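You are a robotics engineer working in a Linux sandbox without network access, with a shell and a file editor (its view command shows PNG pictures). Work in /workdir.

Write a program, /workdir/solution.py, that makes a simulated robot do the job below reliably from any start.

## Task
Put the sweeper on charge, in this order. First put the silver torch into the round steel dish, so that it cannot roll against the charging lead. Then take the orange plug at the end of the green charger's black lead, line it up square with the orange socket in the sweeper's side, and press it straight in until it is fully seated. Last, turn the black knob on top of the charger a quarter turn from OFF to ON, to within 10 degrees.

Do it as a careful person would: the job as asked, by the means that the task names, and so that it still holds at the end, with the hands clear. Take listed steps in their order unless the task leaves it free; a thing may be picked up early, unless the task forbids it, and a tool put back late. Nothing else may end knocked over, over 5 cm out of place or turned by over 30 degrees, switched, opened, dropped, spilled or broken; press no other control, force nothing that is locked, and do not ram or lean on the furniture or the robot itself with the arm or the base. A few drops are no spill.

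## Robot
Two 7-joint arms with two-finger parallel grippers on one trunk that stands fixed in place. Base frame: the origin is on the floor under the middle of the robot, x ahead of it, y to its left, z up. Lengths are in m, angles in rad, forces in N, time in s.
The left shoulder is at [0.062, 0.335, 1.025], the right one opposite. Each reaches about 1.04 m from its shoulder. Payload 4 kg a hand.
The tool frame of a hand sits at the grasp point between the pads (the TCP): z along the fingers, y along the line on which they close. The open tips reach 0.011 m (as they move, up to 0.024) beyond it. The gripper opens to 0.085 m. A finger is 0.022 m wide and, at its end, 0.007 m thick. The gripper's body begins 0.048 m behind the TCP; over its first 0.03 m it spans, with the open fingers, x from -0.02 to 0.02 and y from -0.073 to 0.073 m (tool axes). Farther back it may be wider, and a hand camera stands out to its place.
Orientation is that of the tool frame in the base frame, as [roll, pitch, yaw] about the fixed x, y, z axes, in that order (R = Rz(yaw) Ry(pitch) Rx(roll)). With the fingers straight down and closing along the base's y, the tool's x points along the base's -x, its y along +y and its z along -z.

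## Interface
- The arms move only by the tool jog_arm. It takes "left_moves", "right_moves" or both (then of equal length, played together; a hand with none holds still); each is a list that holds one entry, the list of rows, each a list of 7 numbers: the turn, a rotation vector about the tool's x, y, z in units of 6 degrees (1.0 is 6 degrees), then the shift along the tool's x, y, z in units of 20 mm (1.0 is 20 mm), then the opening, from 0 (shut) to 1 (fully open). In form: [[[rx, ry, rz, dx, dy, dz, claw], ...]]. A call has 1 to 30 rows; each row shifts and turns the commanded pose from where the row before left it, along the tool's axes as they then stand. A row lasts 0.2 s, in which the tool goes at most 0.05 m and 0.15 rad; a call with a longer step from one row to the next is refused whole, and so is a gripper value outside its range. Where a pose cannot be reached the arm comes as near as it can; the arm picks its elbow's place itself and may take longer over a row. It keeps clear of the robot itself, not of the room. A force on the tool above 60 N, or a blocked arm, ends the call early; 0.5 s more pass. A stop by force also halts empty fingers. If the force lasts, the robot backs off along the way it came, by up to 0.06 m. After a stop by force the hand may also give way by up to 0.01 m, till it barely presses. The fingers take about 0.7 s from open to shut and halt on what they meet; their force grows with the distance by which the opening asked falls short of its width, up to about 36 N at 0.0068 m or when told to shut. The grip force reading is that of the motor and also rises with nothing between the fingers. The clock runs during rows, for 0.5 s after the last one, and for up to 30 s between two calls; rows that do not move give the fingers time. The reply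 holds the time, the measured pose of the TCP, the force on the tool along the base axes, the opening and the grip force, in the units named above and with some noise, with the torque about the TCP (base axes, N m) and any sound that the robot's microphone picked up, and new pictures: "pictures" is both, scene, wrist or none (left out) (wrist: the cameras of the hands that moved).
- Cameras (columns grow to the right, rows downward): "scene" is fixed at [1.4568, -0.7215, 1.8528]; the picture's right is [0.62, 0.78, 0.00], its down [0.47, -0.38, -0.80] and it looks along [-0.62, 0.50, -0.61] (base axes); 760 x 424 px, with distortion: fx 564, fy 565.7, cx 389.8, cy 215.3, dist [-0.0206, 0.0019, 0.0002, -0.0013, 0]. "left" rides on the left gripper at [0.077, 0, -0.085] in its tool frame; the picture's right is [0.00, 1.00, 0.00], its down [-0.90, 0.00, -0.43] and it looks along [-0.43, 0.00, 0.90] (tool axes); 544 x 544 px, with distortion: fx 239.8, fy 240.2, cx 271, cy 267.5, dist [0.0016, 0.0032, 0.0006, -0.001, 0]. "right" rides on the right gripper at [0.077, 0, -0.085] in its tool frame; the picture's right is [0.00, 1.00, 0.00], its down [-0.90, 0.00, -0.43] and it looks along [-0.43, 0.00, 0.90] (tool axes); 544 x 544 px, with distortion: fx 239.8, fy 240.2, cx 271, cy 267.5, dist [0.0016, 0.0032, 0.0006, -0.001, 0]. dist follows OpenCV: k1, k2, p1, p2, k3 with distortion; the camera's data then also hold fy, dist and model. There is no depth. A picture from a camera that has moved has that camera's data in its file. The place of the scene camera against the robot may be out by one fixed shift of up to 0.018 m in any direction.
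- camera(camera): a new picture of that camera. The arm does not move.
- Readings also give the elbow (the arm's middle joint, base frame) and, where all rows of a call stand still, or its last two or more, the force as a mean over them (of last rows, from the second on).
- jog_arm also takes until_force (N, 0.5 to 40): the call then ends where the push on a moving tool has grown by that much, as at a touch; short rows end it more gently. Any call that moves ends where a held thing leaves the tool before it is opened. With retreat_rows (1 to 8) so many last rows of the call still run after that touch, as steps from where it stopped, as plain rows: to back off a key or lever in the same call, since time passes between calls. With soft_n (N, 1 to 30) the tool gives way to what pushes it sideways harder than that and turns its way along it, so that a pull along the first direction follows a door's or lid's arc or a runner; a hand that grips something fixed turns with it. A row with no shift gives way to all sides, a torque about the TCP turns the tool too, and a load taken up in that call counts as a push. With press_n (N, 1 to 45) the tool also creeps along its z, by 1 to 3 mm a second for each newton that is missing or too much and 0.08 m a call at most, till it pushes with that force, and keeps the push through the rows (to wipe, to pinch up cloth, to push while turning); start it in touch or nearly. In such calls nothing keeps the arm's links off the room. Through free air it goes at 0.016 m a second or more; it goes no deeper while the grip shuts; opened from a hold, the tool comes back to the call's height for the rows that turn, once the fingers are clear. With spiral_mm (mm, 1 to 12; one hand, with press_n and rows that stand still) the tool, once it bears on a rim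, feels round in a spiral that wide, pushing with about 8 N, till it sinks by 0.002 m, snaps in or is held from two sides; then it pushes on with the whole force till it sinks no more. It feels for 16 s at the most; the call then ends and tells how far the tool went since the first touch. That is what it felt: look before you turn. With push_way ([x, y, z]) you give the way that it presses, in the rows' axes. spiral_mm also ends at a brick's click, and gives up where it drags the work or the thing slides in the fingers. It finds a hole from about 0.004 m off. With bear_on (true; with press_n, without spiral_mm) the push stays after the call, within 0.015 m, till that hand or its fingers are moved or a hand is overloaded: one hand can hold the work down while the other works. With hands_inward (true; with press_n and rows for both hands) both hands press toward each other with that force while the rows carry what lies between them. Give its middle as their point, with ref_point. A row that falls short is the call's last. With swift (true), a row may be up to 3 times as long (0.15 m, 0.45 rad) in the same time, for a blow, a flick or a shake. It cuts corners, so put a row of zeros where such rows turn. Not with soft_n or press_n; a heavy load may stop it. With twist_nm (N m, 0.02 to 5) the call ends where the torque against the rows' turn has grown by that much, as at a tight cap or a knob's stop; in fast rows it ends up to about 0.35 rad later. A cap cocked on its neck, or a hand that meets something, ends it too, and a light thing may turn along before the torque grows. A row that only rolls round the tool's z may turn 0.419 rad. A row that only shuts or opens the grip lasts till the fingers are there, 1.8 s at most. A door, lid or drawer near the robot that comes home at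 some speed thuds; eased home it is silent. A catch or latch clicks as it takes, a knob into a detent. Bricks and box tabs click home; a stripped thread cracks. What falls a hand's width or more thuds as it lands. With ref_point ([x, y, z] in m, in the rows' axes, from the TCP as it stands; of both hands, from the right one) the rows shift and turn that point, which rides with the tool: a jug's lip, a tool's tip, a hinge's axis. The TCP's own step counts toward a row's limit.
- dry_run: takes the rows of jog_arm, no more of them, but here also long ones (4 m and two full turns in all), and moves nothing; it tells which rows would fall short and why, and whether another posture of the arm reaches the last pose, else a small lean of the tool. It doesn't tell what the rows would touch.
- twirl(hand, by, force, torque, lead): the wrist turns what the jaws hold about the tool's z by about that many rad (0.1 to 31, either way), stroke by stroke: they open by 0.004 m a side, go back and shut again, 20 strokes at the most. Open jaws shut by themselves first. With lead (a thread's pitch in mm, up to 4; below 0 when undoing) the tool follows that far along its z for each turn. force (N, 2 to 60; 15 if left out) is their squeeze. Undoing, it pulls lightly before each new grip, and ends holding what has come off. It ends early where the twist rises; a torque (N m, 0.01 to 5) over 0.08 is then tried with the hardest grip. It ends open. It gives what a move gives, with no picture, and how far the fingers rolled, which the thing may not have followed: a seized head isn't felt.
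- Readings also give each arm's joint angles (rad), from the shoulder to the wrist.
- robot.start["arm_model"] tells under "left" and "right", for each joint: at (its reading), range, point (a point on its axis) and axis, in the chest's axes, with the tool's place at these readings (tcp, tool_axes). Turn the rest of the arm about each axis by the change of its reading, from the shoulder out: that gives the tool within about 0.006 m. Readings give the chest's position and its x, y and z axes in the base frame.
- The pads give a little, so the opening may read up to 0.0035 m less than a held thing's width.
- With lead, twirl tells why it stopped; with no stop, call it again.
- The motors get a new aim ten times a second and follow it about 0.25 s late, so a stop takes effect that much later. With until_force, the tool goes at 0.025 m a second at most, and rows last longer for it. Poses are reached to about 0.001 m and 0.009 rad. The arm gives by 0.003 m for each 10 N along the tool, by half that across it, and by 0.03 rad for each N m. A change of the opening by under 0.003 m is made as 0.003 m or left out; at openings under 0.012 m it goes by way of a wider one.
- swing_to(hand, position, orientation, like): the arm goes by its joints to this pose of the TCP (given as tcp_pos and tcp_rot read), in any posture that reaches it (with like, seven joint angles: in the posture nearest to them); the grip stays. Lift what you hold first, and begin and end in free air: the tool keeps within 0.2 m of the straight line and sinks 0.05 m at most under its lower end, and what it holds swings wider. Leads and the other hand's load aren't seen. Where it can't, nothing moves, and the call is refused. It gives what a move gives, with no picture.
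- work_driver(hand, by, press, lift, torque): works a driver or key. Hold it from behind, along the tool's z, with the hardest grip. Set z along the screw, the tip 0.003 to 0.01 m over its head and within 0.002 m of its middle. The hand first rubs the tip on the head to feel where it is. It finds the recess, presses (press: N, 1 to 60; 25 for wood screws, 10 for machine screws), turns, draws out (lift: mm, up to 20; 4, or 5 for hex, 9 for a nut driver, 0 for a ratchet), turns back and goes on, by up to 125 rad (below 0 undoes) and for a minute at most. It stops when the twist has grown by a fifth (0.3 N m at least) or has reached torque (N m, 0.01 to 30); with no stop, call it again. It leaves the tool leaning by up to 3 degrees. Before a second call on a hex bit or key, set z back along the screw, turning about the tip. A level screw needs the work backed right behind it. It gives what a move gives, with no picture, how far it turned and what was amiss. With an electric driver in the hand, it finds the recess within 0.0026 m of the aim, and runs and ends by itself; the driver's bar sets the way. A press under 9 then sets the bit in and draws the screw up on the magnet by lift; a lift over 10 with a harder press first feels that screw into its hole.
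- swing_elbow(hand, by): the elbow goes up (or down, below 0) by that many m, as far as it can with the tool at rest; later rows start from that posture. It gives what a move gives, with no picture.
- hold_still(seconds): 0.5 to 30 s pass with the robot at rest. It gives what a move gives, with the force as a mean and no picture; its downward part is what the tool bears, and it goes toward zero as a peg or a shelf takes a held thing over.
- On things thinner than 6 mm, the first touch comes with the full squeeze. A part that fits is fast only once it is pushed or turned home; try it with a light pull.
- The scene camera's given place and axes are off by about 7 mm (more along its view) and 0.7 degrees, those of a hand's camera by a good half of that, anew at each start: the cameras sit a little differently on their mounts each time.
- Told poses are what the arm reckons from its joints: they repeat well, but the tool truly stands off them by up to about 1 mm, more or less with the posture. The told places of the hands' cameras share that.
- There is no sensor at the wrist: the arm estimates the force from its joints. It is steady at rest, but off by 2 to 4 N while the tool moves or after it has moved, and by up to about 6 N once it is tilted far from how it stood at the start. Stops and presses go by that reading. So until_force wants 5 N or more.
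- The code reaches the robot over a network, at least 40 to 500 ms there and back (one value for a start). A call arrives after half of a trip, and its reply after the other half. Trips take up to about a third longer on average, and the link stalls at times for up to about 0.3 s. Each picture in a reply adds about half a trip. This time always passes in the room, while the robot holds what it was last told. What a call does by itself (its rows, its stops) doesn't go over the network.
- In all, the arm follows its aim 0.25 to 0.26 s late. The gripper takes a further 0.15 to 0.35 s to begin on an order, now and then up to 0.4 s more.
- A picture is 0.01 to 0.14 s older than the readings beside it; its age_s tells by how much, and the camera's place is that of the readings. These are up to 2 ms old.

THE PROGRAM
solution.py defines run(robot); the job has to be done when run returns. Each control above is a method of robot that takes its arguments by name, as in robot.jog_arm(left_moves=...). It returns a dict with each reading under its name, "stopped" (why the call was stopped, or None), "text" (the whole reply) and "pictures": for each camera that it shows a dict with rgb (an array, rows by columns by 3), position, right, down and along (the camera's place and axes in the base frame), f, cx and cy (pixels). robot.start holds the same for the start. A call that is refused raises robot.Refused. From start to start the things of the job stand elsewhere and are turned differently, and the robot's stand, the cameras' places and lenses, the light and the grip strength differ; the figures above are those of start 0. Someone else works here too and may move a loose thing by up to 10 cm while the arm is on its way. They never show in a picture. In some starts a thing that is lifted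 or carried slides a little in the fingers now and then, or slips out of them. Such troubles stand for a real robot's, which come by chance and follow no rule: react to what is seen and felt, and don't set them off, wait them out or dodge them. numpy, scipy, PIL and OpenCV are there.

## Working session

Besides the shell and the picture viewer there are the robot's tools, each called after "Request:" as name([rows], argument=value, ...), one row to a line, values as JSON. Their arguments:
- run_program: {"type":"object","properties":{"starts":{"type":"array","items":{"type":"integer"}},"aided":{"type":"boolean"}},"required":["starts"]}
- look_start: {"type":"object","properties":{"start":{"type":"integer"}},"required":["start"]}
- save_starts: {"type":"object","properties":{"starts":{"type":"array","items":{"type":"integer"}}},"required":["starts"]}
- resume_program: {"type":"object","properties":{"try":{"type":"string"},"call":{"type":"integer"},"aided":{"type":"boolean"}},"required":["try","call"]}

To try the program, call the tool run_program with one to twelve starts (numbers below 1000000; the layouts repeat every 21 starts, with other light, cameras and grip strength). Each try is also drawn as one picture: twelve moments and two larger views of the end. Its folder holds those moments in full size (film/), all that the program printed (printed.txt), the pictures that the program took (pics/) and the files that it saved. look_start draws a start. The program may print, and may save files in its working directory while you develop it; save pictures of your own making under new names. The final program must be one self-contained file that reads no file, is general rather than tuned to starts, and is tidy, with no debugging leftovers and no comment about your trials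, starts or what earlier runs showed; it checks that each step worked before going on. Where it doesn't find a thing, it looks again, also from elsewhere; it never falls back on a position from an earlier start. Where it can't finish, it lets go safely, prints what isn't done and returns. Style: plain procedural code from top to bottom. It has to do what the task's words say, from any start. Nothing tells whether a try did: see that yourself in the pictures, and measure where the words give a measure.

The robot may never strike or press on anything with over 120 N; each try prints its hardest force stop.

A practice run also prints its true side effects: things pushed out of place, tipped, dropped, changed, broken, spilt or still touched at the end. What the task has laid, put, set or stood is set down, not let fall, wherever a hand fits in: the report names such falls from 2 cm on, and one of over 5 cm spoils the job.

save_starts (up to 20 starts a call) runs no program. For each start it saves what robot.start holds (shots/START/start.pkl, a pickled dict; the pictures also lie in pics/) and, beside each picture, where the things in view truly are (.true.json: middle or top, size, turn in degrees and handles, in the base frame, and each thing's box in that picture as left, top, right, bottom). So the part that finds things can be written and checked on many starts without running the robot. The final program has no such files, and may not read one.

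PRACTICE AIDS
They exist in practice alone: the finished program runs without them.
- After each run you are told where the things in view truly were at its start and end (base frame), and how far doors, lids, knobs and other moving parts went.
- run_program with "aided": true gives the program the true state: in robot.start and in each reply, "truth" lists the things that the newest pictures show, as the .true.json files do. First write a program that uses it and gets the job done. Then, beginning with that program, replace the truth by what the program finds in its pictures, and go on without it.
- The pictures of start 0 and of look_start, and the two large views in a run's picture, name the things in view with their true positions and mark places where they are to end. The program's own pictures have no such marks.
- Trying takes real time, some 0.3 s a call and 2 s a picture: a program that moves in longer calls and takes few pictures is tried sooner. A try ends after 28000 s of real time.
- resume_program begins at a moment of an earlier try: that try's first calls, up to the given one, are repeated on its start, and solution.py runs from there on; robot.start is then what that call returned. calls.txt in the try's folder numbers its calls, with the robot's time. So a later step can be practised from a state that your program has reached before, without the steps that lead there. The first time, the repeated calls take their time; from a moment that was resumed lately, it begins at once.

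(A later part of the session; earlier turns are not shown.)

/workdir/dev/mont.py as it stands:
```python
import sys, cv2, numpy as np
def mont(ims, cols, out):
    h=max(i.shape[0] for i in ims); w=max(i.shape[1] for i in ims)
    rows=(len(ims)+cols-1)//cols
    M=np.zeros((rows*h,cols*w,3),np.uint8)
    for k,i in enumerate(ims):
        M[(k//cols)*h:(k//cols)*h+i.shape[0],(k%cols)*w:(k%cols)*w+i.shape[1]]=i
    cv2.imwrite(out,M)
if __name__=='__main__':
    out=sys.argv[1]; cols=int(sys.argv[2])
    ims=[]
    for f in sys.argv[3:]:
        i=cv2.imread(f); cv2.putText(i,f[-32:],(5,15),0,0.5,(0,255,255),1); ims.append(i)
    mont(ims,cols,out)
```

Request:
run_program(starts=[0,2], aided=true)

```text
start 0: the program ran to its end; ended at 104 s after 36 calls; force stops 0; side effects: none; picture: runs/010_start0/film.png
truly, at the start (base frame, m): torch middle [0.902, -0.158, 0.922], turned -56.0 degrees; steel parts dish middle [0.969, 0.003, 0.921], turned -49.0 degrees; orange charge plug middle [0.725, 0.074, 0.918], turned -45.0 degrees; orange charge socket middle [0.603, 0.37, 0.859], turned -45.0 degrees; charger switch middle [0.466, -0.247, 1.01], turned to 0.0 degrees (shut 0.0, open 90.0); sweeper key middle [0.629, 0.474, 1.165], turned -45.0 degrees; blue horn button middle [0.666, 0.444, 1.155], slid to -0.0 (shut 0.0, open 0.004)
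truly, at the end (base frame, m): torch middle [0.946, 0.006, 0.952], turned -11.0 degrees; steel parts dish middle [0.969, 0.003, 0.921], turned -49.0 degrees; orange charge plug middle [0.725, 0.074, 0.918], turned -45.0 degrees; orange charge socket middle [0.603, 0.37, 0.859], turned -45.0 degrees; charger switch middle [0.466, -0.247, 1.01], turned to 0.0 degrees (shut 0.0, open 90.0); sweeper key middle [0.629, 0.474, 1.165], turned -45.0 degrees; blue horn button middle [0.666, 0.444, 1.155], slid to -0.0 (shut 0.0, open 0.004)
truly, parts that move: charger switch turns from 0 (shut) to 90 (open) degrees: 0 at the start, 0 to 0 on the way, 0 at the end; blue horn button slides from 0 (shut) to 4 (open) mm: -0 at the start, -0 to -0 on the way, -0 at the end
 0.0062]), 0.99)
       see dish right 1.00 [0.966  0.0026 0.942 ] 0 err [-3.  -0.4 21. ]
       see torch right 0.90 [ 0.8999 -0.1548  0.919 ] -57 err [-2.1  3.2 -3. ] yaw -0.5 tilt 0
  10.2 plan {'hand': 'left', 'q': array([ 0.285,  0.963,  0.082,  0.869, -1.058,  0.764,  1.319]), 'ease': np.float64(0.333), 'score': np.float64(-0.395), 'grip': array([-0.05 ,  0.925,  0.01 ,  1.   ]), 'skew': np.float64(0.0), 'roll': np.float64(0.0), 'lay_roll': np.float64(0.0), 'into_dish': True}
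  23.9 snap 2 left take
       see torch left 0.95 [ 0.9034 -0.1597  0.919 ] -55 err [ 1.4 -1.7 -3. ] yaw 1.0 tilt 0
  27.7 snap 3 left take
       see torch left 0.95 [ 0.9002 -0.1539  0.919 ] -56 err [-1.8  4.1 -3. ] yaw -0.1 tilt 0
  31.8   jog left 11 {'until_force': 9} [ 0.8716 -0.1112  0.9279] F [-1.7  1.5 -1.6] w 0.0563 None []
  34.8 took torch 0.0301 [ 0.8715 -0.1109  0.9275]
  36.6 snap 4 left lay_torch
      TRUE torch {'centre': [0.902, -0.159, 0.978], 'yaw': -57.0, 'tilt': 0, 'foot_top_z': [0.956, 1.001], '_n': 4} tcp [ 0.8714 -0.1119  0.9843]
       see dish left -0.05 [ 0.962  -0.0214  0.942 ] 0 err [ -7.  -24.4  21. ]
  39.9 snap 5 left lay_torch
      TRUE torch {'centre': [0.946, 0.006, 0.979], 'yaw': -11.0, 'tilt': 4, 'foot_top_z': [0.951, 1.006], '_n': 5} tcp [0.891  0.015  0.9882]
       see dish left 0.75 [0.967  0.0039 0.942 ] 0 err [-2.   0.9 21. ]
  43.3   jog left 13 {'until_force': 7} [0.8965 0.016  0.9773] F [-0.6 -0.1 -0.6] w 0.0301 None []
  45.4   jog left 10 {'until_force': 5} [0.895  0.0147 0.97  ] F [ 0.8 -1.2 -0.3] w 0.0301 stopped in row 7 (left hand): the force on the tool changed by as much as was asked; the commanded pose now li []
  64.6 snap 6 right look_at ('mount', array([-0.0009,  0.0017,  0.0062]), 0.99)
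       see dish right 0.87 [0.9664 0.0012 0.942 ] 0 err [-2.6 -1.8 21. ]
  64.6 DONE stow_torch {'centre': [0.946, 0.006, 0.952], 'yaw': -11.0, 'tilt': 13, 'foot_top_z': [0.911, 0.992], '_n': 6}
  64.6 plan {'hand': 'left', 'q': array([ 0.748,  0.941, -0.09 ,  0.672, -2.336, -1.555,  1.528]), 'ease': np.float64(0.687), 'score': np.float64(0.698), 'lean': np.float64(0.733), 'heading': np.float64(0.791), 'way': np.int64(-1)}
  90.5 snap 7 left take
       see plug left 1.03 [0.7244 0.0742 0.918 ] 46 err [-0.6  0.2  0. ] yaw 0.7 tilt 90
  90.5 take TROUBLE the left arm has no free way from where it stands
  90.5 plug_in TROUBLE the left arm has no free way from where it stands
Not done: the left arm has no free way from where it stands.

start 2: the program ran to its end; ended at 139 s after 72 calls; force stops 0; side effects: charge plug is still touched; picture: runs/010_start2/film.png
truly, at the start (base frame, m): torch middle [0.675, 0.497, 0.922], turned 26.0 degrees; steel parts dish middle [0.662, 0.655, 0.921], turned -102.0 degrees; orange charge plug middle [0.36, 0.565, 0.918], turned 0.0 degrees; orange charge socket middle [0.065, 0.688, 0.859], turned 0.0 degrees; charger switch middle [0.404, 0.155, 1.01], turned to 0.0 degrees (shut 0.0, open 90.0); charger cord middle [0.398, 0.39, 0.905]
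truly, at the end (base frame, m): torch middle [0.643, 0.642, 0.952], turned 29.0 degrees; steel parts dish middle [0.662, 0.655, 0.921], turned -101.0 degrees; orange charge plug middle [0.274, 0.365, 1.226], turned 88.0 degrees; orange charge socket middle [0.065, 0.688, 0.859], turned 0.0 degrees; charger switch middle [0.404, 0.155, 1.01], turned to 0.0 degrees (shut 0.0, open 90.0); charger cord middle [0.4, 0.368, 1.052]
truly, parts that move: charger switch turns from 0 (shut) to 90 (open) degrees: 0 at the start, 0 to 0 on the way, 0 at the end; blue horn button slides from 0 (shut) to 4 (open) mm: -0 at the start, -0 to -0 on the way, -0 at the end; left drive lever turns from 0 (shut) to 12 (open) degrees: 0.1 at the start, 0.1 to 0.1 on the way, 0.1 at the end
1] 0.64
  85.6 snap 11 left line_up
       held [0.0048 0.0006 0.0174] lean 48.9 y -0.000 mid [0.0618 0.6744 0.934 ] true {'centre': [0.063, 0.676, 0.933], 'yaw': -125.0, 'tilt': 8, 'foot_top_z': [0.886, 0.98], '_n': 11}
       socket [0.0612 0.6751 0.8673] 0.62
  87.2 snap 12 left line_up
       held [0.006  0.0004 0.0185] lean 53.2 y -0.005 mid [0.0621 0.6748 0.9193] true {'centre': [0.063, 0.676, 0.92], 'yaw': -125.0, 'tilt': 5, 'foot_top_z': [0.873, 0.966], '_n': 12}
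       socket [0.0609 0.6751 0.8673] 0.54
  90.9   jog left 14 {'until_force': 5} [0.0668 0.6724 0.9328] F [-0.6  0.  -2.7] w 0.0368 stopped in row 5 (left hand): the force on the tool changed by as much as was asked; the commanded pose now li []
  95.1   jog left 14 {'until_force': 5} [0.0656 0.6732 0.9328] F [ 0.   0.1 -2.3] w 0.0368 stopped in row 6 (left hand): the force on the tool changed by as much as was asked; the commanded pose now li []
  99.5   jog left 14 {'until_force': 5} [0.0686 0.6708 0.9325] F [ 0.3  0.6 -0.8] w 0.0368 stopped in row 6 (left hand): the force on the tool changed by as much as was asked; the commanded pose now li []
 103.7   jog left 14 {'until_force': 5} [0.0649 0.671  0.9332] F [ 0.7 -0.2 -0.6] w 0.0368 stopped in row 5 (left hand): the force on the tool changed by as much as was asked; the commanded pose now li []
 107.9   jog left 14 {'until_force': 5} [0.0683 0.6722 0.9326] F [-0.4 -0.3 -0.8] w 0.0368 stopped in row 5 (left hand): the force on the tool changed by as much as was asked; the commanded pose now li []
 112.1   jog left 14 {'until_force': 5} [0.0672 0.6735 0.9329] F [ 0.2 -0.4 -0.6] w 0.0368 stopped in row 6 (left hand): the force on the tool changed by as much as was asked; the commanded pose now li []
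 116.3   jog left 14 {'until_force': 5} [0.066  0.6703 0.9332] F [ 0.1 -0.1 -1.3] w 0.0368 stopped in row 5 (left hand): the force on the tool changed by as much as was asked; the commanded pose now li []
 120.4   jog left 14 {'until_force': 5} [0.0643 0.6737 0.9332] F [-0.5  0.2 -0.6] w 0.0368 stopped in row 5 (left hand): the force on the tool changed by as much as was asked; the commanded pose now li []
 124.8   jog left 14 {'until_force': 5} [0.0696 0.6694 0.9326] F [ 0.9  0.3 -1.4] w 0.0368 stopped in row 5 (left hand): the force on the tool changed by as much as was asked; the commanded pose now li []
 126.1 enter_socket False depth -0.0083 [-0.2 -0.1 -2.1]
 126.1 plug_in TROUBLE the plug did not go in
Not done: the plug did not go in.
```

```bash
cd /workdir; ls runs/010_start2; cut -c1-250 runs/010_start2/printed.txt | sed -n 16,62p; python3 dev/mont.py dev/m1.png 4 runs/010_start0/s0{4,5,6}.png runs/010_start2/s{06,09,10,11,12}.png
```

```text
calls.txt
film
film.png
pics
printed.txt
s01.pkl
s01.png
s02.pkl
s02.png
s03.pkl
s03.png
s04.pkl
s04.png
s05.pkl
s05.png
s06.pkl
s06.png
s07.pkl
s07.png
s08.pkl
s08.png
s09.pkl
s09.png
s10.pkl
s10.png
s11.pkl
s11.png
s12.pkl
s12.png
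solution.py
   9.9 snap 1 left look_at ('mount', array([ 0.0032,  0.0029, -0.0028]), 1.0)
       see dish left 0.97 [0.6588 0.6544 0.942 ] 0 err [-3.2 -0.6 21. ]
       see torch left 0.96 [0.6715 0.4947 0.919 ] 27 err [-3.5 -2.3 -3. ] yaw 1.1 tilt 0
   9.9 plan {'hand': 'left', 'q': array([-0.229,  0.508, -0.021,  1.205,  0.102,  1.119, -0.292]), 'ease': np.float64(0.74), 'score': np.float64(0.57), 'grip': array([0.006, 0.262, 0.01 , 1.   ]), 'skew': np.float64(0.0), 'roll': np.float64(0.0), 'la
  20.2 snap 2 left take
       see torch left 0.97 [0.6723 0.4947 0.919 ] 27 err [-2.7 -2.3 -3. ] yaw 1.1 tilt 0
  24.3 snap 3 left take
       see torch left 0.96 [0.672  0.4951 0.919 ] 26 err [-3.  -1.9 -3. ] yaw 0.3 tilt 0
  29.0   jog left 12 {'until_force': 9} [0.676  0.4972 0.9336] F [ 1.8  0.6 -0.4] w 0.0564 None []
  32.0 took torch 0.0296 [0.6761 0.4969 0.9344]
  33.9 snap 4 left lay_torch
      TRUE torch {'centre': [0.675, 0.497, 0.978], 'yaw': 26.0, 'tilt': 0, 'foot_top_z': [0.955, 1.0], '_n': 4} tcp [0.6765 0.4974 0.9897]
       see dish left 0.72 [0.6623 0.6521 0.942 ] 0 err [ 0.3 -2.9 21. ]
  37.4 snap 5 left lay_torch
      TRUE torch {'centre': [0.642, 0.642, 0.979], 'yaw': 29.0, 'tilt': 3, 'foot_top_z': [0.952, 1.006], '_n': 5} tcp [0.6444 0.6417 0.9908]
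       see dish left 0.58 [0.6616 0.6545 0.942 ] 0 err [-0.4 -0.5 21. ]
  41.1   jog left 13 {'until_force': 7} [0.648  0.6436 0.9684] F [0.2 0.1 1.9] w 0.0296 None []
  43.3   jog left 12 {'until_force': 5} [0.6483 0.644  0.9634] F [ 1.4  1.3 -1.2] w 0.0296 stopped in row 7 (left hand): the force on the tool changed by as much as was asked; the commanded pose now li []
  51.3 snap 6 left look_at ('mount', array([ 0.0032,  0.0029, -0.0028]), 1.0)
       see dish left 0.87 [0.6616 0.6525 0.942 ] 0 err [-0.4 -2.5 21. ]
  51.3 DONE stow_torch {'centre': [0.643, 0.642, 0.952], 'yaw': 29.0, 'tilt': 13, 'foot_top_z': [0.911, 0.992], '_n': 6}
  51.3 plan {'hand': 'left', 'q': array([ 0.214,  0.109,  0.062,  2.078,  0.775,  1.215, -2.105]), 'ease': np.float64(0.552), 'score': np.float64(0.394), 'lean': np.float64(0.733), 'heading': np.float64(2.532), 'way': np.int64(1)}
  60.0 snap 7 left take
       see plug left 0.99 [0.3599 0.5642 0.918 ] 90 err [-0.1 -0.8  0. ] yaw 0.3 tilt 90
  64.0 snap 8 left take
       see plug left 1.00 [0.36   0.5636 0.9181] 90 err [ 0.  -1.4  0.1] yaw 0.3 tilt 90
  68.3   jog left 11 {'until_force': 9} [0.3598 0.5488 0.9283] F [-0.5  0.4  0.3] w 0.06 None []
  72.0 took plug 0.0368 [0.3598 0.5485 0.9283]
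  74.0 snap 9 left plug_in
       held [0.0039 0.0007 0.0182] lean 40.5 y 0.003 mid [0.3601 0.5635 0.9689] true {'centre': [0.36, 0.565, 0.969], 'yaw': 0.0, 'tilt': 91, 'foot_top_z': [0.95, 0.989], '_n': 9}
  83.9 snap 10 left line_up
       held [0.0043 0.0005 0.0175] lean 45.9 y 0.000 mid [0.0648 0.6732 0.9563] true {'centre': [0.066, 0.674, 0.955], 'yaw': -126.0, 'tilt': 13, 'foot_top_z': [0.907, 1.003], '_n': 10}
       socket [0.0621 0.6745 0.8681] 0.64
  85.6 snap 11 left line_up
       held [0.0048 0.0006 0.0174] lean 48.9 y -0.000 mid [0.0618 0.6744 0.934 ] true {'centre': [0.063, 0.676, 0.933], 'yaw': -125.0, 'tilt': 8, 'foot_top_z': [0.886, 0.98], '_n': 11}
       socket [0.0612 0.6751 0.8673] 0.62
  87.2 snap 12 left line_up
       held [0.006  0.0004 0.0185] lean 53.2 y -0.005 mid [0.0621 0.6748 0.9193] true {'centre': [0.063, 0.676, 0.92], 'yaw': -125.0, 'tilt': 5, 'foot_top_z': [0.873, 0.966], '_n': 12}
       socket [0.0609 0.6751 0.8673] 0.54
  90.9   jog left 14 {'until_force': 5} [0.0668 0.6724 0.9328] F [-0.6  0.  -2.7] w 0.0368 stopped in row 5 (left hand): the force on the tool changed by as much as was asked; the commanded pose now li []
  95.1   jog left 14 {'until_force': 5} [0.0656 0.6732 0.9328] F [ 0.   0.1 -2.3] w 0.0368 stopped in row 6 (left hand): the force on the tool changed by as much as was asked; the commanded pose now li []
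  99.5   jog left 14 {'until_force': 5} [0.0686 0.6708 0.9325] F [ 0.3  0.6 -0.8] w 0.0368 stopped in row 6 (left hand): the force on the tool changed by as much as was asked; the commanded pose now li []
 103.7   jog left 14 {'until_force': 5} [0.0649 0.671  0.9332] F [ 0.7 -0.2 -0.6] w 0.0368 stopped in row 5 (left hand): the force on the tool changed by as much as was asked; the commanded pose now li []
 107.9   jog left 14 {'until_force': 5} [0.0683 0.6722 0.9326] F [-0.4 -0.3 -0.8] w 0.0368 stopped in row 5 (left hand): the force on the tool changed by as much as was asked; the commanded pose now li []
 112.1   jog left 14 {'until_force': 5} [0.0672 0.6735 0.9329] F [ 0.2 -0.4 -0.6] w 0.0368 stopped in row 6 (left hand): the force on the tool changed by as much as was asked; the commanded pose now li []
 116.3   jog left 14 {'until_force': 5} [0.066  0.6703 0.9332] F [ 0.1 -0.1 -1.3] w 0.0368 stopped in row 5 (left hand): the force on the tool changed by as much as was asked; the commanded pose now li []
 120.4   jog left 14 {'until_force': 5} [0.0643 0.6737 0.9332] F [-0.5  0.2 -0.6] w 0.0368 stopped in row 5 (left hand): the force on the tool changed by as much as was asked; the commanded pose now li []
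```

View /workdir/dev/m1.png

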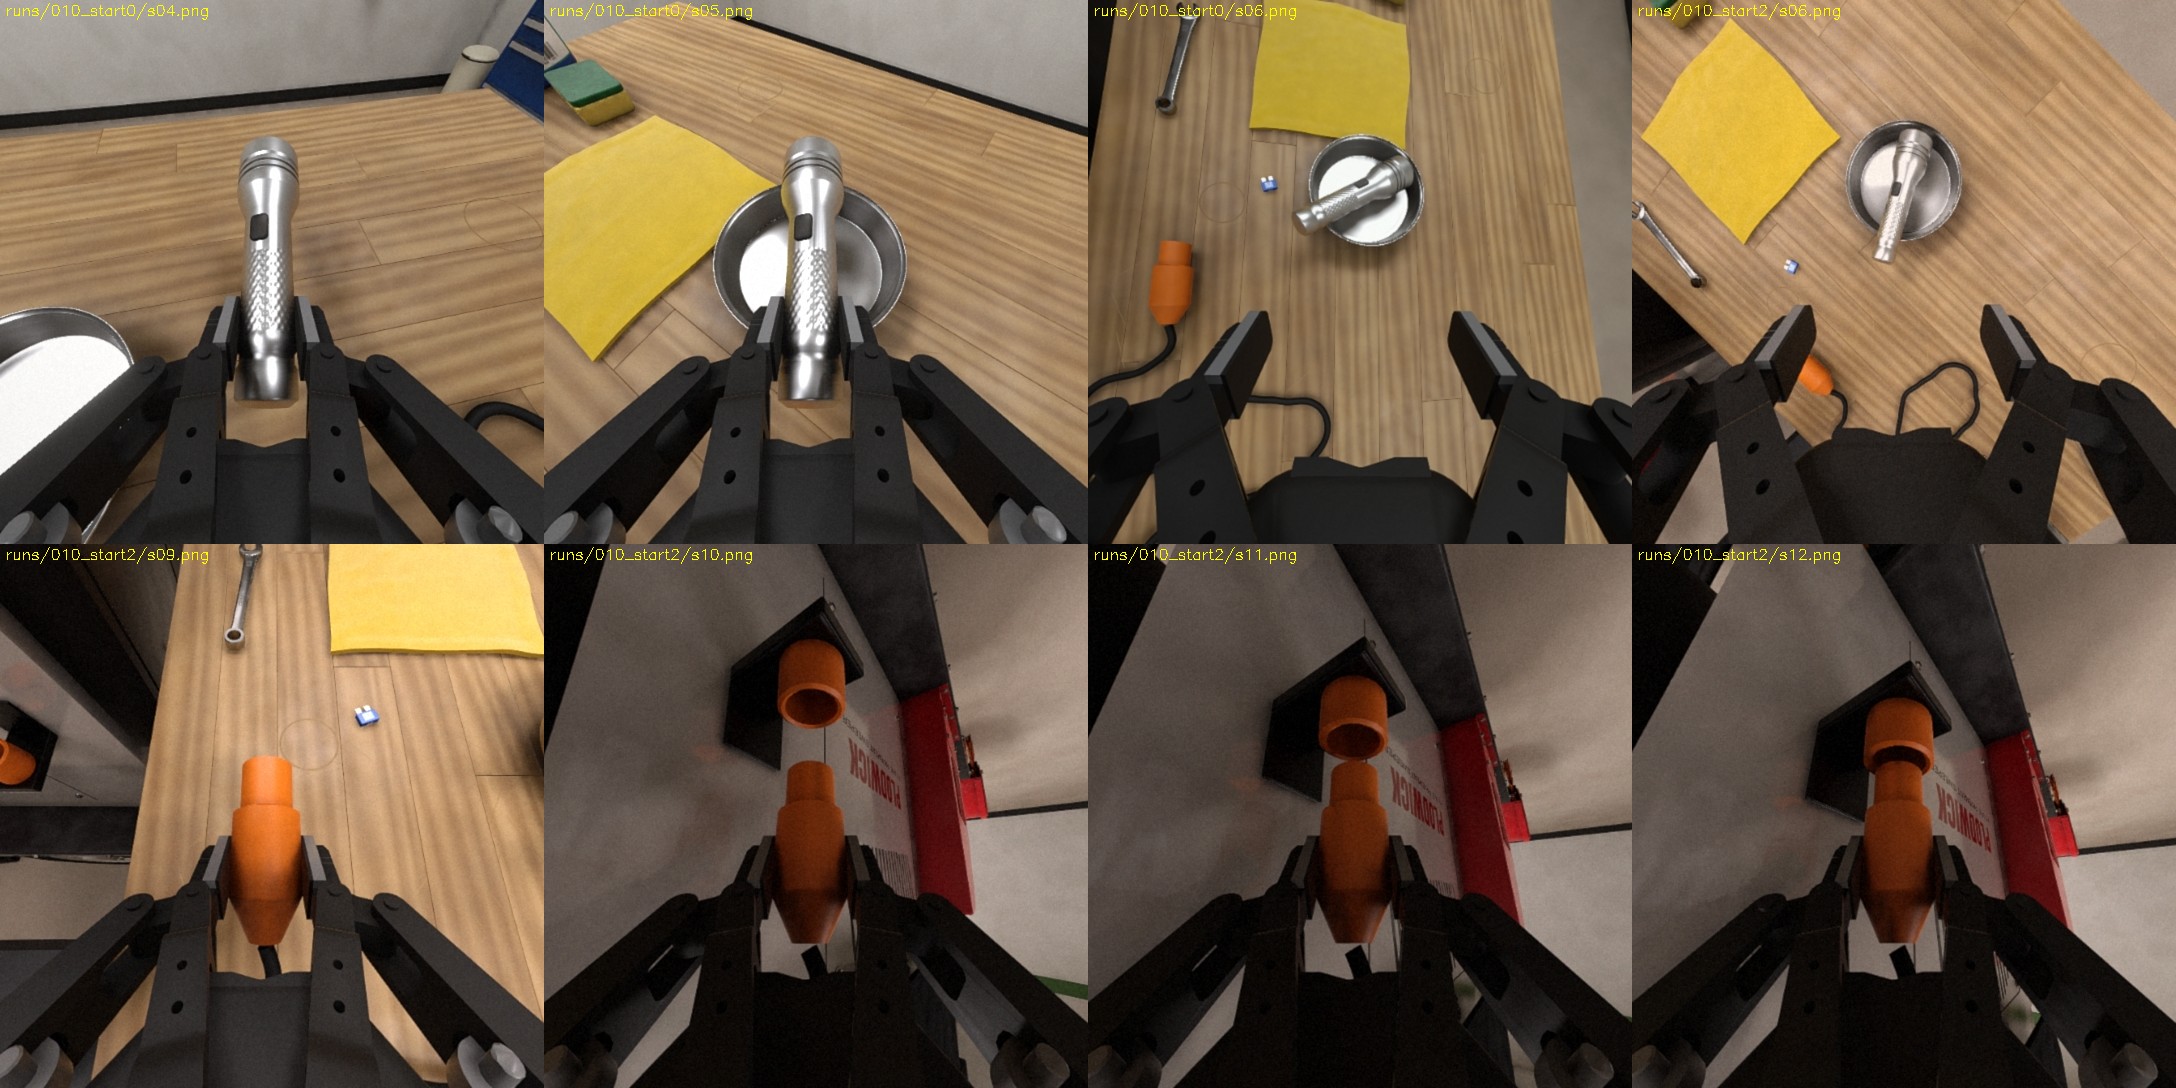

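```bash
cd /workdir; ls; ls runs; cat dev/build.sh; cat dev/p1_core.py
```

```text
dev
pics
runs
shots
solution.py
start0
003_start0
004_start0
005_start10
006_start0
007_start0
008_start0
009_start0
010_start0
010_start2
#!/bin/bash
cd /workdir/dev
python3 - "$@" <<'PY'
import sys
s='\n\n\n'.join(open(f).read().strip('\n') for f in ('p1_core.py','p2_vision.py','p3_torchplan.py','p4_plan.py','p5_main.py'))+'\n'
for f in sys.argv[1:]: s+=open(f).read()
open('../solution.py','w').write(s)
PY
python3 -m py_compile ../solution.py && rm -rf ../__pycache__; wc -l ../solution.py
"""Put the sweeper on charge: torch into the dish, plug into the socket, knob to ON."""
import cv2
import numpy as np
from scipy import ndimage, optimize
from scipy.spatial.transform import Rotation

HANDS = ("left", "right")
UP = np.array([0.0, 0.0, 1.0])

# Sizes of the things (m). An outline lists (place along the axis, radius).
BENCH_Z = 0.90
CHARGER_TOP_Z = 1.0
KNOB_TOP_Z = 1.022
DISH_RADIUS, DISH_RIM_Z, DISH_FLOOR_Z = 0.074, 0.942, 0.903
SOCKET_RIM_Z = 0.871
TORCH = np.array([(-0.0835, 0.0135), (-0.06, 0.0145), (0.024, 0.0155), (0.042, 0.022), (0.0835, 0.022)])
PLUG = np.array([(-0.045, 0.008), (-0.024, 0.018), (0.0199, 0.018), (0.02, 0.014), (0.045, 0.014)])
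SOCKET = np.array([(-0.033, 0.0207), (0.0, 0.0207)])
KNOB_FOOT = np.array([(0.0, 0.016), (0.006, 0.016)])
SEAT_DEPTH = 0.025
WRIST_TO_TCP = 0.3095

# All that is known during one run: the robot, its last readings and what was found.
now = {}
rng = np.random.default_rng(1)


class Trouble(Exception):
    """A step did not work."""


# ---------------------------------------------------------------- geometry

def unit(v):
    v = np.asarray(v, float)
    return v / np.maximum(np.linalg.norm(v, axis=-1, keepdims=True), 1e-12)


def level(angle):
    """The level direction with this bearing."""
    angle = np.asarray(angle, float)
    return np.stack([np.cos(angle), np.sin(angle), np.zeros_like(angle)], -1)


def bearing(v):
    return np.arctan2(v[..., 1], v[..., 0])


def wrapped(angle):
    return (angle + np.pi) % (2 * np.pi) - np.pi


def tool_axes(z, x):
    """Rotation matrices with this z and with x as near to the given one as can be."""
    z, x = np.broadcast_arrays(unit(z), np.asarray(x, float))
    x = unit(x - z * np.sum(x * z, -1, keepdims=True))
    return np.stack([x, np.cross(z, x), z], -1)


def turn(vector):
    return Rotation.from_rotvec(vector).as_matrix()


def turn_between(start, end):
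    """The rotation vector, in base axes, that takes one orientation to another."""
    return Rotation.from_matrix(end @ np.swapaxes(start, -1, -2)).as_rotvec()


def combinations(*lists):
    return [g.ravel() for g in np.meshgrid(*lists, indexing="ij")]


# ---------------------------------------------------------------- the arms' kinematics

def read_arm(model, chest):
    axis = unit(model["axis"])
    low, high = np.array(model["range"]).T
    return {"at": np.array(model["at"]), "low": low, "high": high, "axis": axis,
            "skew": np.array([np.cross(np.eye(3), a) for a in axis]),
            "point": np.array(model["point"]) + chest, "tcp": np.array(model["tcp"]) + chest,
            "tool": tool_axes(model["tool_axes"][2], model["tool_axes"][0])}


def chain(hand, q):
    """Tool place, tool axes, joint places and joint axes for each row of joint angles."""
    arm = now["arms"][hand]
    change = np.atleast_2d(q) - arm["at"]
    rot, shift = np.eye(3)[None], np.zeros((len(change), 3))
    points, axes = np.empty((2, len(change), 7, 3))
    for i, skew in enumerate(arm["skew"]):
        points[:, i] = rot @ arm["point"][i] + shift
        axes[:, i] = rot @ arm["axis"][i]
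        angle = change[:, i, None, None]
        rot = rot @ (np.eye(3) + np.sin(angle) * skew + (1 - np.cos(angle)) * (skew @ skew))
        shift = points[:, i] - rot @ arm["point"][i]
    return rot @ arm["tcp"] + shift, rot @ arm["tool"], points, axes


def solve(hand, q, place, rot, rounds):
    """Move the joints by least steps toward the tool poses; also gives the error left."""
    arm = now["arms"][hand]
    for k in range(rounds + 1):
        tcp, tool, points, axes = chain(hand, q)
        error = np.hstack([place - tcp, 0.3 * turn_between(tool, rot)])
        if k == rounds:
            return q, np.linalg.norm(error, axis=1)
        slope = np.concatenate([np.cross(axes, tcp[:, None] - points), 0.3 * axes], 2)
        square = np.swapaxes(slope, 1, 2) @ slope + 2e-4 * np.eye(6)
        step = (slope @ np.linalg.solve(square, error[..., None]))[..., 0]
        step *= np.minimum(1, 0.35 / (np.abs(step).max(1, keepdims=True) + 1e-9))
        q = np.clip(q + step, arm["low"], arm["high"])


def postures(hand, place, rot, each):
    """Several postures for every tool pose: the angles and the pose that each belongs to."""
    arm = now["arms"][hand]
    which = np.repeat(np.arange(len(place)), each)
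    place, rot = place[which], rot[which]
    out = place - WRIST_TO_TCP * rot[:, :, 2] - arm["point"][1]
    facing = bearing(np.cross(arm["axis"][1], UP))
    q = rng.uniform([-0.5, 0.3, -0.7, 1.0, -2.4, -1.2, -2.6], [0.5, 0.9, 0.7, 1.8, 2.4, 1.6, 2.6], (len(which), 7))
    q[:, 0] += wrapped(arm["at"][0] + (bearing(out) - facing) * arm["axis"][0, 2])
    q[::each] = joints(hand)
    q, _ = solve(hand, q, place, rot, 14)
    q[:, 4::2] = np.where(np.abs(q[:, 4::2]) >= arm["high"][4::2], -0.95 * q[:, 4::2], q[:, 4::2])
    q, error = solve(hand, q, place, rot, 14)
    return q[error < 5e-4], which[error < 5e-4]


# ---------------------------------------------------------------- keeping clear

def finger_reach(width):
    """How far the finger tips stand beyond the TCP."""
    return 0.024 - 0.057 + np.sqrt(0.057 ** 2 - (width / 2 - 0.0065) ** 2)


def hand_balls(width):
    """Balls (x, y, z, radius) in the tool frame that cover the hand, margin included."""
    tip, half = finger_reach(width), width / 2
    balls = [(0, 0, -0.265, 0.058), (0, 0, -0.215, 0.054), (0, 0, -0.165, 0.052), (0, 0, -0.12, 0.047),
             (0, 0, -0.07, 0.027), (0.085, 0, -0.094, 0.033)]
    for side in (-1, 1):
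        balls += [(0.06, side * 0.028, -0.148, 0.032), (-0.044, side * 0.008, -0.09, 0.023),
                  (0, side * (0.03 + 0.3 * width), -0.06, 0.024), (0, side * (half + 0.012), tip - 0.05, 0.021)]
        balls += [(x, side * (half + y), tip - z, 0.002)
                  for x in (-0.011, 0.011) for y, z in ((0.007, 0), (0.008, 0.012), (0.009, 0.025))]
    return np.array(balls)


def hand_in_room(place, rot, balls):
    return place[:, None] + balls[:, :3] @ np.swapaxes(rot, 1, 2)


def link_balls(points):
    """Balls along upper arm and forearm: their middles and radii, margin included."""
    upper, fore = np.linspace(0.3, 1, 6)[:, None], np.linspace(0.2, 1, 5)[:, None]
    middles = np.concatenate([points[:, 1, None] * (1 - upper) + points[:, 3, None] * upper,
                              points[:, 3, None] * (1 - fore) + points[:, 5, None] * fore], 1)
    return middles, np.array([0.06, 0.06, 0.06, 0.06, 0.068, 0.075, 0.066, 0.058, 0.056, 0.058, 0.064])


def block(origin, angle, low, high):
    """An upright box, given by two corners in a frame with this origin and bearing."""
    rot, low, high = turn(UP * angle), np.array(low), np.array(high)
    return "block", np.array([origin[0], origin[1], 0]) + rot @ (low + high) / 2, rot, (high - low) / 2


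def rod(start, end, radius):
    return "rod", np.asarray(start, float), np.asarray(end, float), radius


def distance_to(thing, points):
    kind, middle, other, size = thing
    d = points - middle
    if kind == "block":
        d = np.abs(d @ other) - size
        return np.linalg.norm(np.maximum(d, 0), axis=-1) + np.minimum(d.max(-1), 0)
    if kind == "rod":
        along = other - middle
        share = np.clip(d @ along / (along @ along), 0, 1)
        return np.linalg.norm(d - share[..., None] * along, axis=-1) - size
    return np.hypot(np.hypot(d[..., 0], d[..., 1]) - other, np.maximum(d[..., 2], 0)) - size


def obstacles(hand, without=(), parked=True):
    """The robot's own parts and all that is known of the room, but for the things named."""
    other = HANDS[hand == "left"]
    tcp, tool, points, _ = (x[0] for x in chain(other, now["home"][other] if parked else joints(other)))
    own = now["arms"][hand]["point"]
    things = [block((0, 0), 0, (-0.12, -0.46, 0.8), (0.18, 0.46, 0.9)), rod((0, 0, 0.9), (0, 0, 1.9), 0.05),
              rod((0, 0, 1.6), (0, 0, 1.9), 0.12), rod(own[0], own[1], 0.05), rod(points[0], points[1], 0.06),
              rod(points[1], points[3], 0.07), rod(points[3], points[5], 0.07),
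              rod(points[5], tcp - 0.04 * tool[:, 2], 0.09)]
    for name, parts in now["room"].items():
        if name not in without:
            things += parts
    return things


def gaps(middles, radii, things):
    return np.min([distance_to(thing, middles) for thing in things], 0) - radii


def ease_of_gaps(gap, radii):
    """1 with room to spare, 0 at the margin, below 0 in touch. Finger tips may come close."""
    return np.minimum(gap / np.where(radii > 0.01, 0.025, 0.002), 1).min(-1)


def ease_of_posture(hand, q, width, things):
    arm = now["arms"][hand]
    tcp, tool, points, _ = chain(hand, q)
    balls = hand_balls(width)
    links, link_radii = link_balls(points)
    radii = np.concatenate([link_radii, balls[:, 3]])
    gap = gaps(np.concatenate([links, hand_in_room(tcp, tool, balls)], 1), radii, things)
    travel_left = np.minimum(q - arm["low"], arm["high"] - q).min(1)
    return np.minimum(ease_of_gaps(gap, radii), (travel_left - 0.04) / 0.25)


def ease_of_pose(hand, place, rot, width, things):
    """A quick rating of tool poses, by the wrist's distance and the hand's room alone."""
    stretch = np.linalg.norm(place - WRIST_TO_TCP * rot[:, :, 2] - now["arms"][hand]["point"][1], axis=1)
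    ease = np.minimum(np.minimum((0.729 - stretch) / 0.025, (stretch - 0.26) / 0.04), 1)
    balls, near = hand_balls(width), ease > 0
    if near.any():
        gap = gaps(hand_in_room(place[near], rot[near], balls), balls[:, 3], things)
        ease[near] = np.minimum(ease[near], ease_of_gaps(gap, balls[:, 3]))
    return ease


def rehearse(hand, q, legs, things):
    """Play straight moves (place, rot, width) from each posture; gives their ease and end postures."""
    q = np.array(q, ndmin=2)
    ease = np.ones(len(q))
    for place, rot, width in legs:
        start, tool, _, _ = chain(hand, q)
        shift, twist = place - start, turn_between(tool, rot)
        steps = int(max(np.linalg.norm(shift, axis=1).max() / 0.02, np.linalg.norm(twist, axis=1).max() / 0.08)) + 1
        for share in np.arange(1, steps + 1) / steps:
            live = ease > -2
            if not live.any():
                return ease, q
            goal = start[live] + share * shift[live], turn(share * twist[live]) @ tool[live]
            after, error = solve(hand, q[live], *goal, 3)
            smooth = (0.45 - np.abs(after - q[live]).max(1)) / 0.2
            ease[live] = np.min([ease[live], ease_of_posture(hand, after, width, things),
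                                 smooth, (0.002 - error) / 0.001], 0)
            q[live] = after
    return ease, q


def best_from_here(hand, legs, worth, things):
    """Of several courses, each a row in every leg, the poses of the best that begins in the present posture."""
    ease, _ = rehearse(hand, np.tile(joints(hand), (len(worth), 1)), legs, things)
    best = np.argmax(np.where(ease > -0.2, ease + worth, -np.inf))
    if ease[best] <= -0.2:
        raise Trouble("the %s arm has no free way from where it stands" % hand)
    return best, [(place[best], rot[best]) for place, rot, _ in legs]


def checked(hand, legs, without):
    """The poses of one course, once it is found free from the present posture."""
    legs = [(place[None], rot[None], width) for place, rot, width in legs]
    return best_from_here(hand, legs, np.zeros(1), obstacles(hand, without))[1]


def best_course(hand, legs, worth, things, each=12):
    """Of several courses, each a row in every leg, choose one and the posture to begin it in."""
    q, which = postures(hand, legs[0][0], legs[0][1], each)
    free = ease_of_posture(hand, q, legs[0][2], things) > 0
    q, which = q[free], which[free]
    if not len(q):
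        return None
    ease, _ = rehearse(hand, q, [(place[which], rot[which], width) for place, rot, width in legs], things)
    score = ease + worth[which] - 0.04 * np.abs(q - joints(hand)).max(1) - 0.08 * np.abs(q[:, 2])
    best = np.argmax(np.where(ease > 0, score, -np.inf))
    if ease[best] <= 0:
        return None
    return {"hand": hand, "q": q[best], "index": which[best], "ease": ease[best], "score": score[best],
            "poses": [(place[which[best]], rot[which[best]]) for place, rot, _ in legs]}


def joint_route(hand, goal, things):
    """Postures that lead to the goal with free straight joint moves between them."""
    arm, start, width = now["arms"][hand], joints(hand), opening(hand)
    least = min(0.3, ease_of_posture(hand, np.array([start, goal]), width, things).min() - 0.05)

    def free(a, b):
        steps = np.linspace(a, b, int(np.abs(b - a).max() / 0.05) + 2)
        return ease_of_posture(hand, steps, width, things).min() >= least

    if free(start, goal):
        return [goal]
    upright = np.array([0, 0.1, 0, 1.1, 0, 1.5, 0])
    for spread in (0.15, 0.35, 0.7, 1.2):
        lifts = rng.uniform(0, 0.9, (150, 1)) * [0, 1, 1, 1, 0, 0.5, 0]
        vias = [end + lifts * (upright - end) + rng.normal(0, spread, (150, 7)) * [1, 0.5, 1, 0.5, 1, 1, 1]
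                for end in (start, (start + goal) / 2, goal)]
        vias = np.clip(np.vstack(vias), arm["low"] + 0.15, arm["high"] - 0.15)
        vias = vias[ease_of_posture(hand, vias, width, things) > 0.6]
        vias = vias[np.argsort(np.linalg.norm(vias - start, axis=1) + np.linalg.norm(vias - goal, axis=1))][:70]
        outward, inward = [], []
        for via in vias:
            from_start, to_goal = free(start, via), free(via, goal)
            if from_start and to_goal:
                return [via, goal]
            outward += [via] * int(from_start)
            inward += [via] * int(to_goal)
        for first in outward[:10]:
            for second in inward[:10]:
                if free(first, second):
                    return [first, second, goal]
    raise Trouble("no free way for the %s arm" % hand)


# ---------------------------------------------------------------- moving

def joints(hand):
    return np.array(now["state"][hand + "_joint angles"])


def opening(hand):
    return float(np.clip(now["state"][hand + "_width"], 0, 0.085))


def pose(hand):
    state = now["state"]
    return np.array(state[hand + "_tcp_pos"]), Rotation.from_euler("xyz", state[hand + "_tcp_rot"]).as_matrix()


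def force(hand):
    return np.array(now["state"][hand + "_wrist_force"])


def jog(hand, rows, **options):
    """Send rows of (turn, shift) in tool axes with the opening last asked; tells why it stopped."""
    claw = now["width"][hand] / 0.085
    rows = [[*map(float, twist / np.radians(6)), *map(float, shift / 0.02), float(claw)] for twist, shift in rows]
    for first in range(0, len(rows), 30):
        try:
            now["state"] = now["robot"].jog_arm(**{hand + "_moves": [rows[first:first + 30]]}, **options)
        except now["robot"].Refused as refusal:
            raise Trouble("a move was refused: %s" % refusal)
        if now["state"]["stopped"]:
            return now["state"]["stopped"]
    return None


def rest(hand, count, **options):
    return jog(hand, [(np.zeros(3), np.zeros(3))] * count, **options)


def set_fingers(hand, width):
    now["width"][hand] = min(width, 0.085)
    rest(hand, 3)


def glide(hand, poses, step=0.025, **options):
    """Take the tool along straight lines through the poses; tells why it stopped early."""
    here, tool = pose(hand)
    rows = []
    for place, rot in poses:
        twist = tool.T @ turn_between(tool, rot)
        count = int(max(np.linalg.norm(place - here) / step, np.linalg.norm(twist) / min(0.1, 5 * step))) + 1
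        rows += [(twist / count, (tool @ turn(twist * k / count)).T @ (place - here) / count) for k in range(count)]
        here, tool = place, rot
    return jog(hand, rows, **options)


def go(hand, poses, step=0.025):
    """Glide through free air and check that the tool arrived."""
    stopped = glide(hand, poses, step)
    if stopped or np.linalg.norm(pose(hand)[0] - poses[-1][0]) > 0.006:
        raise Trouble("the %s hand fell short (%s)" % (hand, stopped))


def nudge(hand, shift, step, **options):
    """Shift the tool in a straight line, in base axes; tells why it stopped early."""
    place, rot = pose(hand)
    return glide(hand, [(place + shift, rot)], step, **options)


def heard(*sounds):
    return any(sound in line for line in now["state"]["text"].splitlines() if line.startswith("heard") for sound in sounds)


def travel(hand, goal):
    """Swing the arm by its joints into a posture, round all that is known."""
    start = joints(hand)
    for q in joint_route(hand, goal, obstacles(hand, parked=False)):
        for part in np.linspace(start, q, int(np.abs(q - start)[:6].max() / 1.0) + 2)[1:]:
            place, rot, _, _ = chain(hand, part)
            angles = Rotation.from_matrix(rot[0]).as_euler("xyz")
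            try:
                now["state"] = now["robot"].swing_to(hand=hand, position=place[0].tolist(),
                                                     orientation=angles.tolist(), like=part.tolist())
            except now["robot"].Refused as refusal:
                raise Trouble("a swing was refused: %s" % refusal)
            if now["state"]["stopped"] or np.abs(joints(hand) - part).max() > 0.25:
                raise Trouble("the %s arm did not get there (%s)" % (hand, now["state"]["stopped"]))
        start = q


def park(hand):
    if np.abs(joints(hand) - now["home"][hand]).max() > 0.1:
        travel(hand, now["home"][hand])


def begin(plan):
    """Bring the plan's hand, open, to its first pose, and the other one out of its way."""
    hand = plan["hand"]
    park(HANDS[hand == "left"])
    if opening(hand) < 0.084:
        set_fingers(hand, 0.085)
    travel(hand, plan["q"])
    return hand


# ---------------------------------------------------------------- the room

def note_charger(knob, angle):
    """The charger is screwed to a corner of the bench; tall things stand at that end."""
    now["knob"], now["angle"] = knob, angle
    now["room"]["bench"] = [block(knob, angle, (-0.15, -0.09, 0.6), (0.65, 1.15, BENCH_Z)),
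                            block(knob, angle, (0.13, -0.09, BENCH_Z), (0.29, 0.14, 1.05)),
                            block(knob, angle, (-0.15, 0.85, BENCH_Z), (0.65, 1.15, 1.2))]
    now["room"]["charger"] = [block(knob, angle, (-0.14, -0.11, BENCH_Z), (0.05, 0.11, CHARGER_TOP_Z))]
    now["room"]["knob"] = [rod((*knob[:2], CHARGER_TOP_Z), (*knob[:2], 1.005), 0.02)]


def note_socket(rim):
    """The socket stands off the sweeper's side, under the cab's door and its handle."""
    now["socket"], angle = rim, now["angle"]
    now["room"]["sweeper"] = [block(rim, angle, (-1.2, 0.047, 0), (0.18, 1.0, 1.2)),
                              block(rim, angle, (-1.2, 0.005, 1.13), (0.375, 1.0, 2.1)),
                              block(rim, angle, (-1.2, 0.005, 1.0), (-0.07, 1.0, 1.13)),
                              block(rim, angle, (-1.2, -0.07, 0), (-0.33, 1.0, 1.1)),
                              block(rim, angle, (0.32, -0.04, 1.24), (0.375, 0.01, 1.5))]
    now["room"]["socket"] = [block(rim, angle, (-0.026, -0.026, rim[2] - 0.04), (0.026, 0.05, rim[2]))]


def note_dish(middle):
    now["dish"] = np.array([middle[0], middle[1], DISH_RIM_Z])
    now["room"]["dish"] = [("ring", now["dish"] - 0.003 * UP, DISH_RADIUS - 0.003, 0.003)]


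def note_lying(name, middle, axis, outline):
    now[name] = middle, axis
    radius = outline[:, 1].max()
    now["room"][name] = [rod(middle + (outline[0, 0] + radius / 2) * axis,
                             middle + (outline[-1, 0] - radius / 2) * axis, radius)]
```

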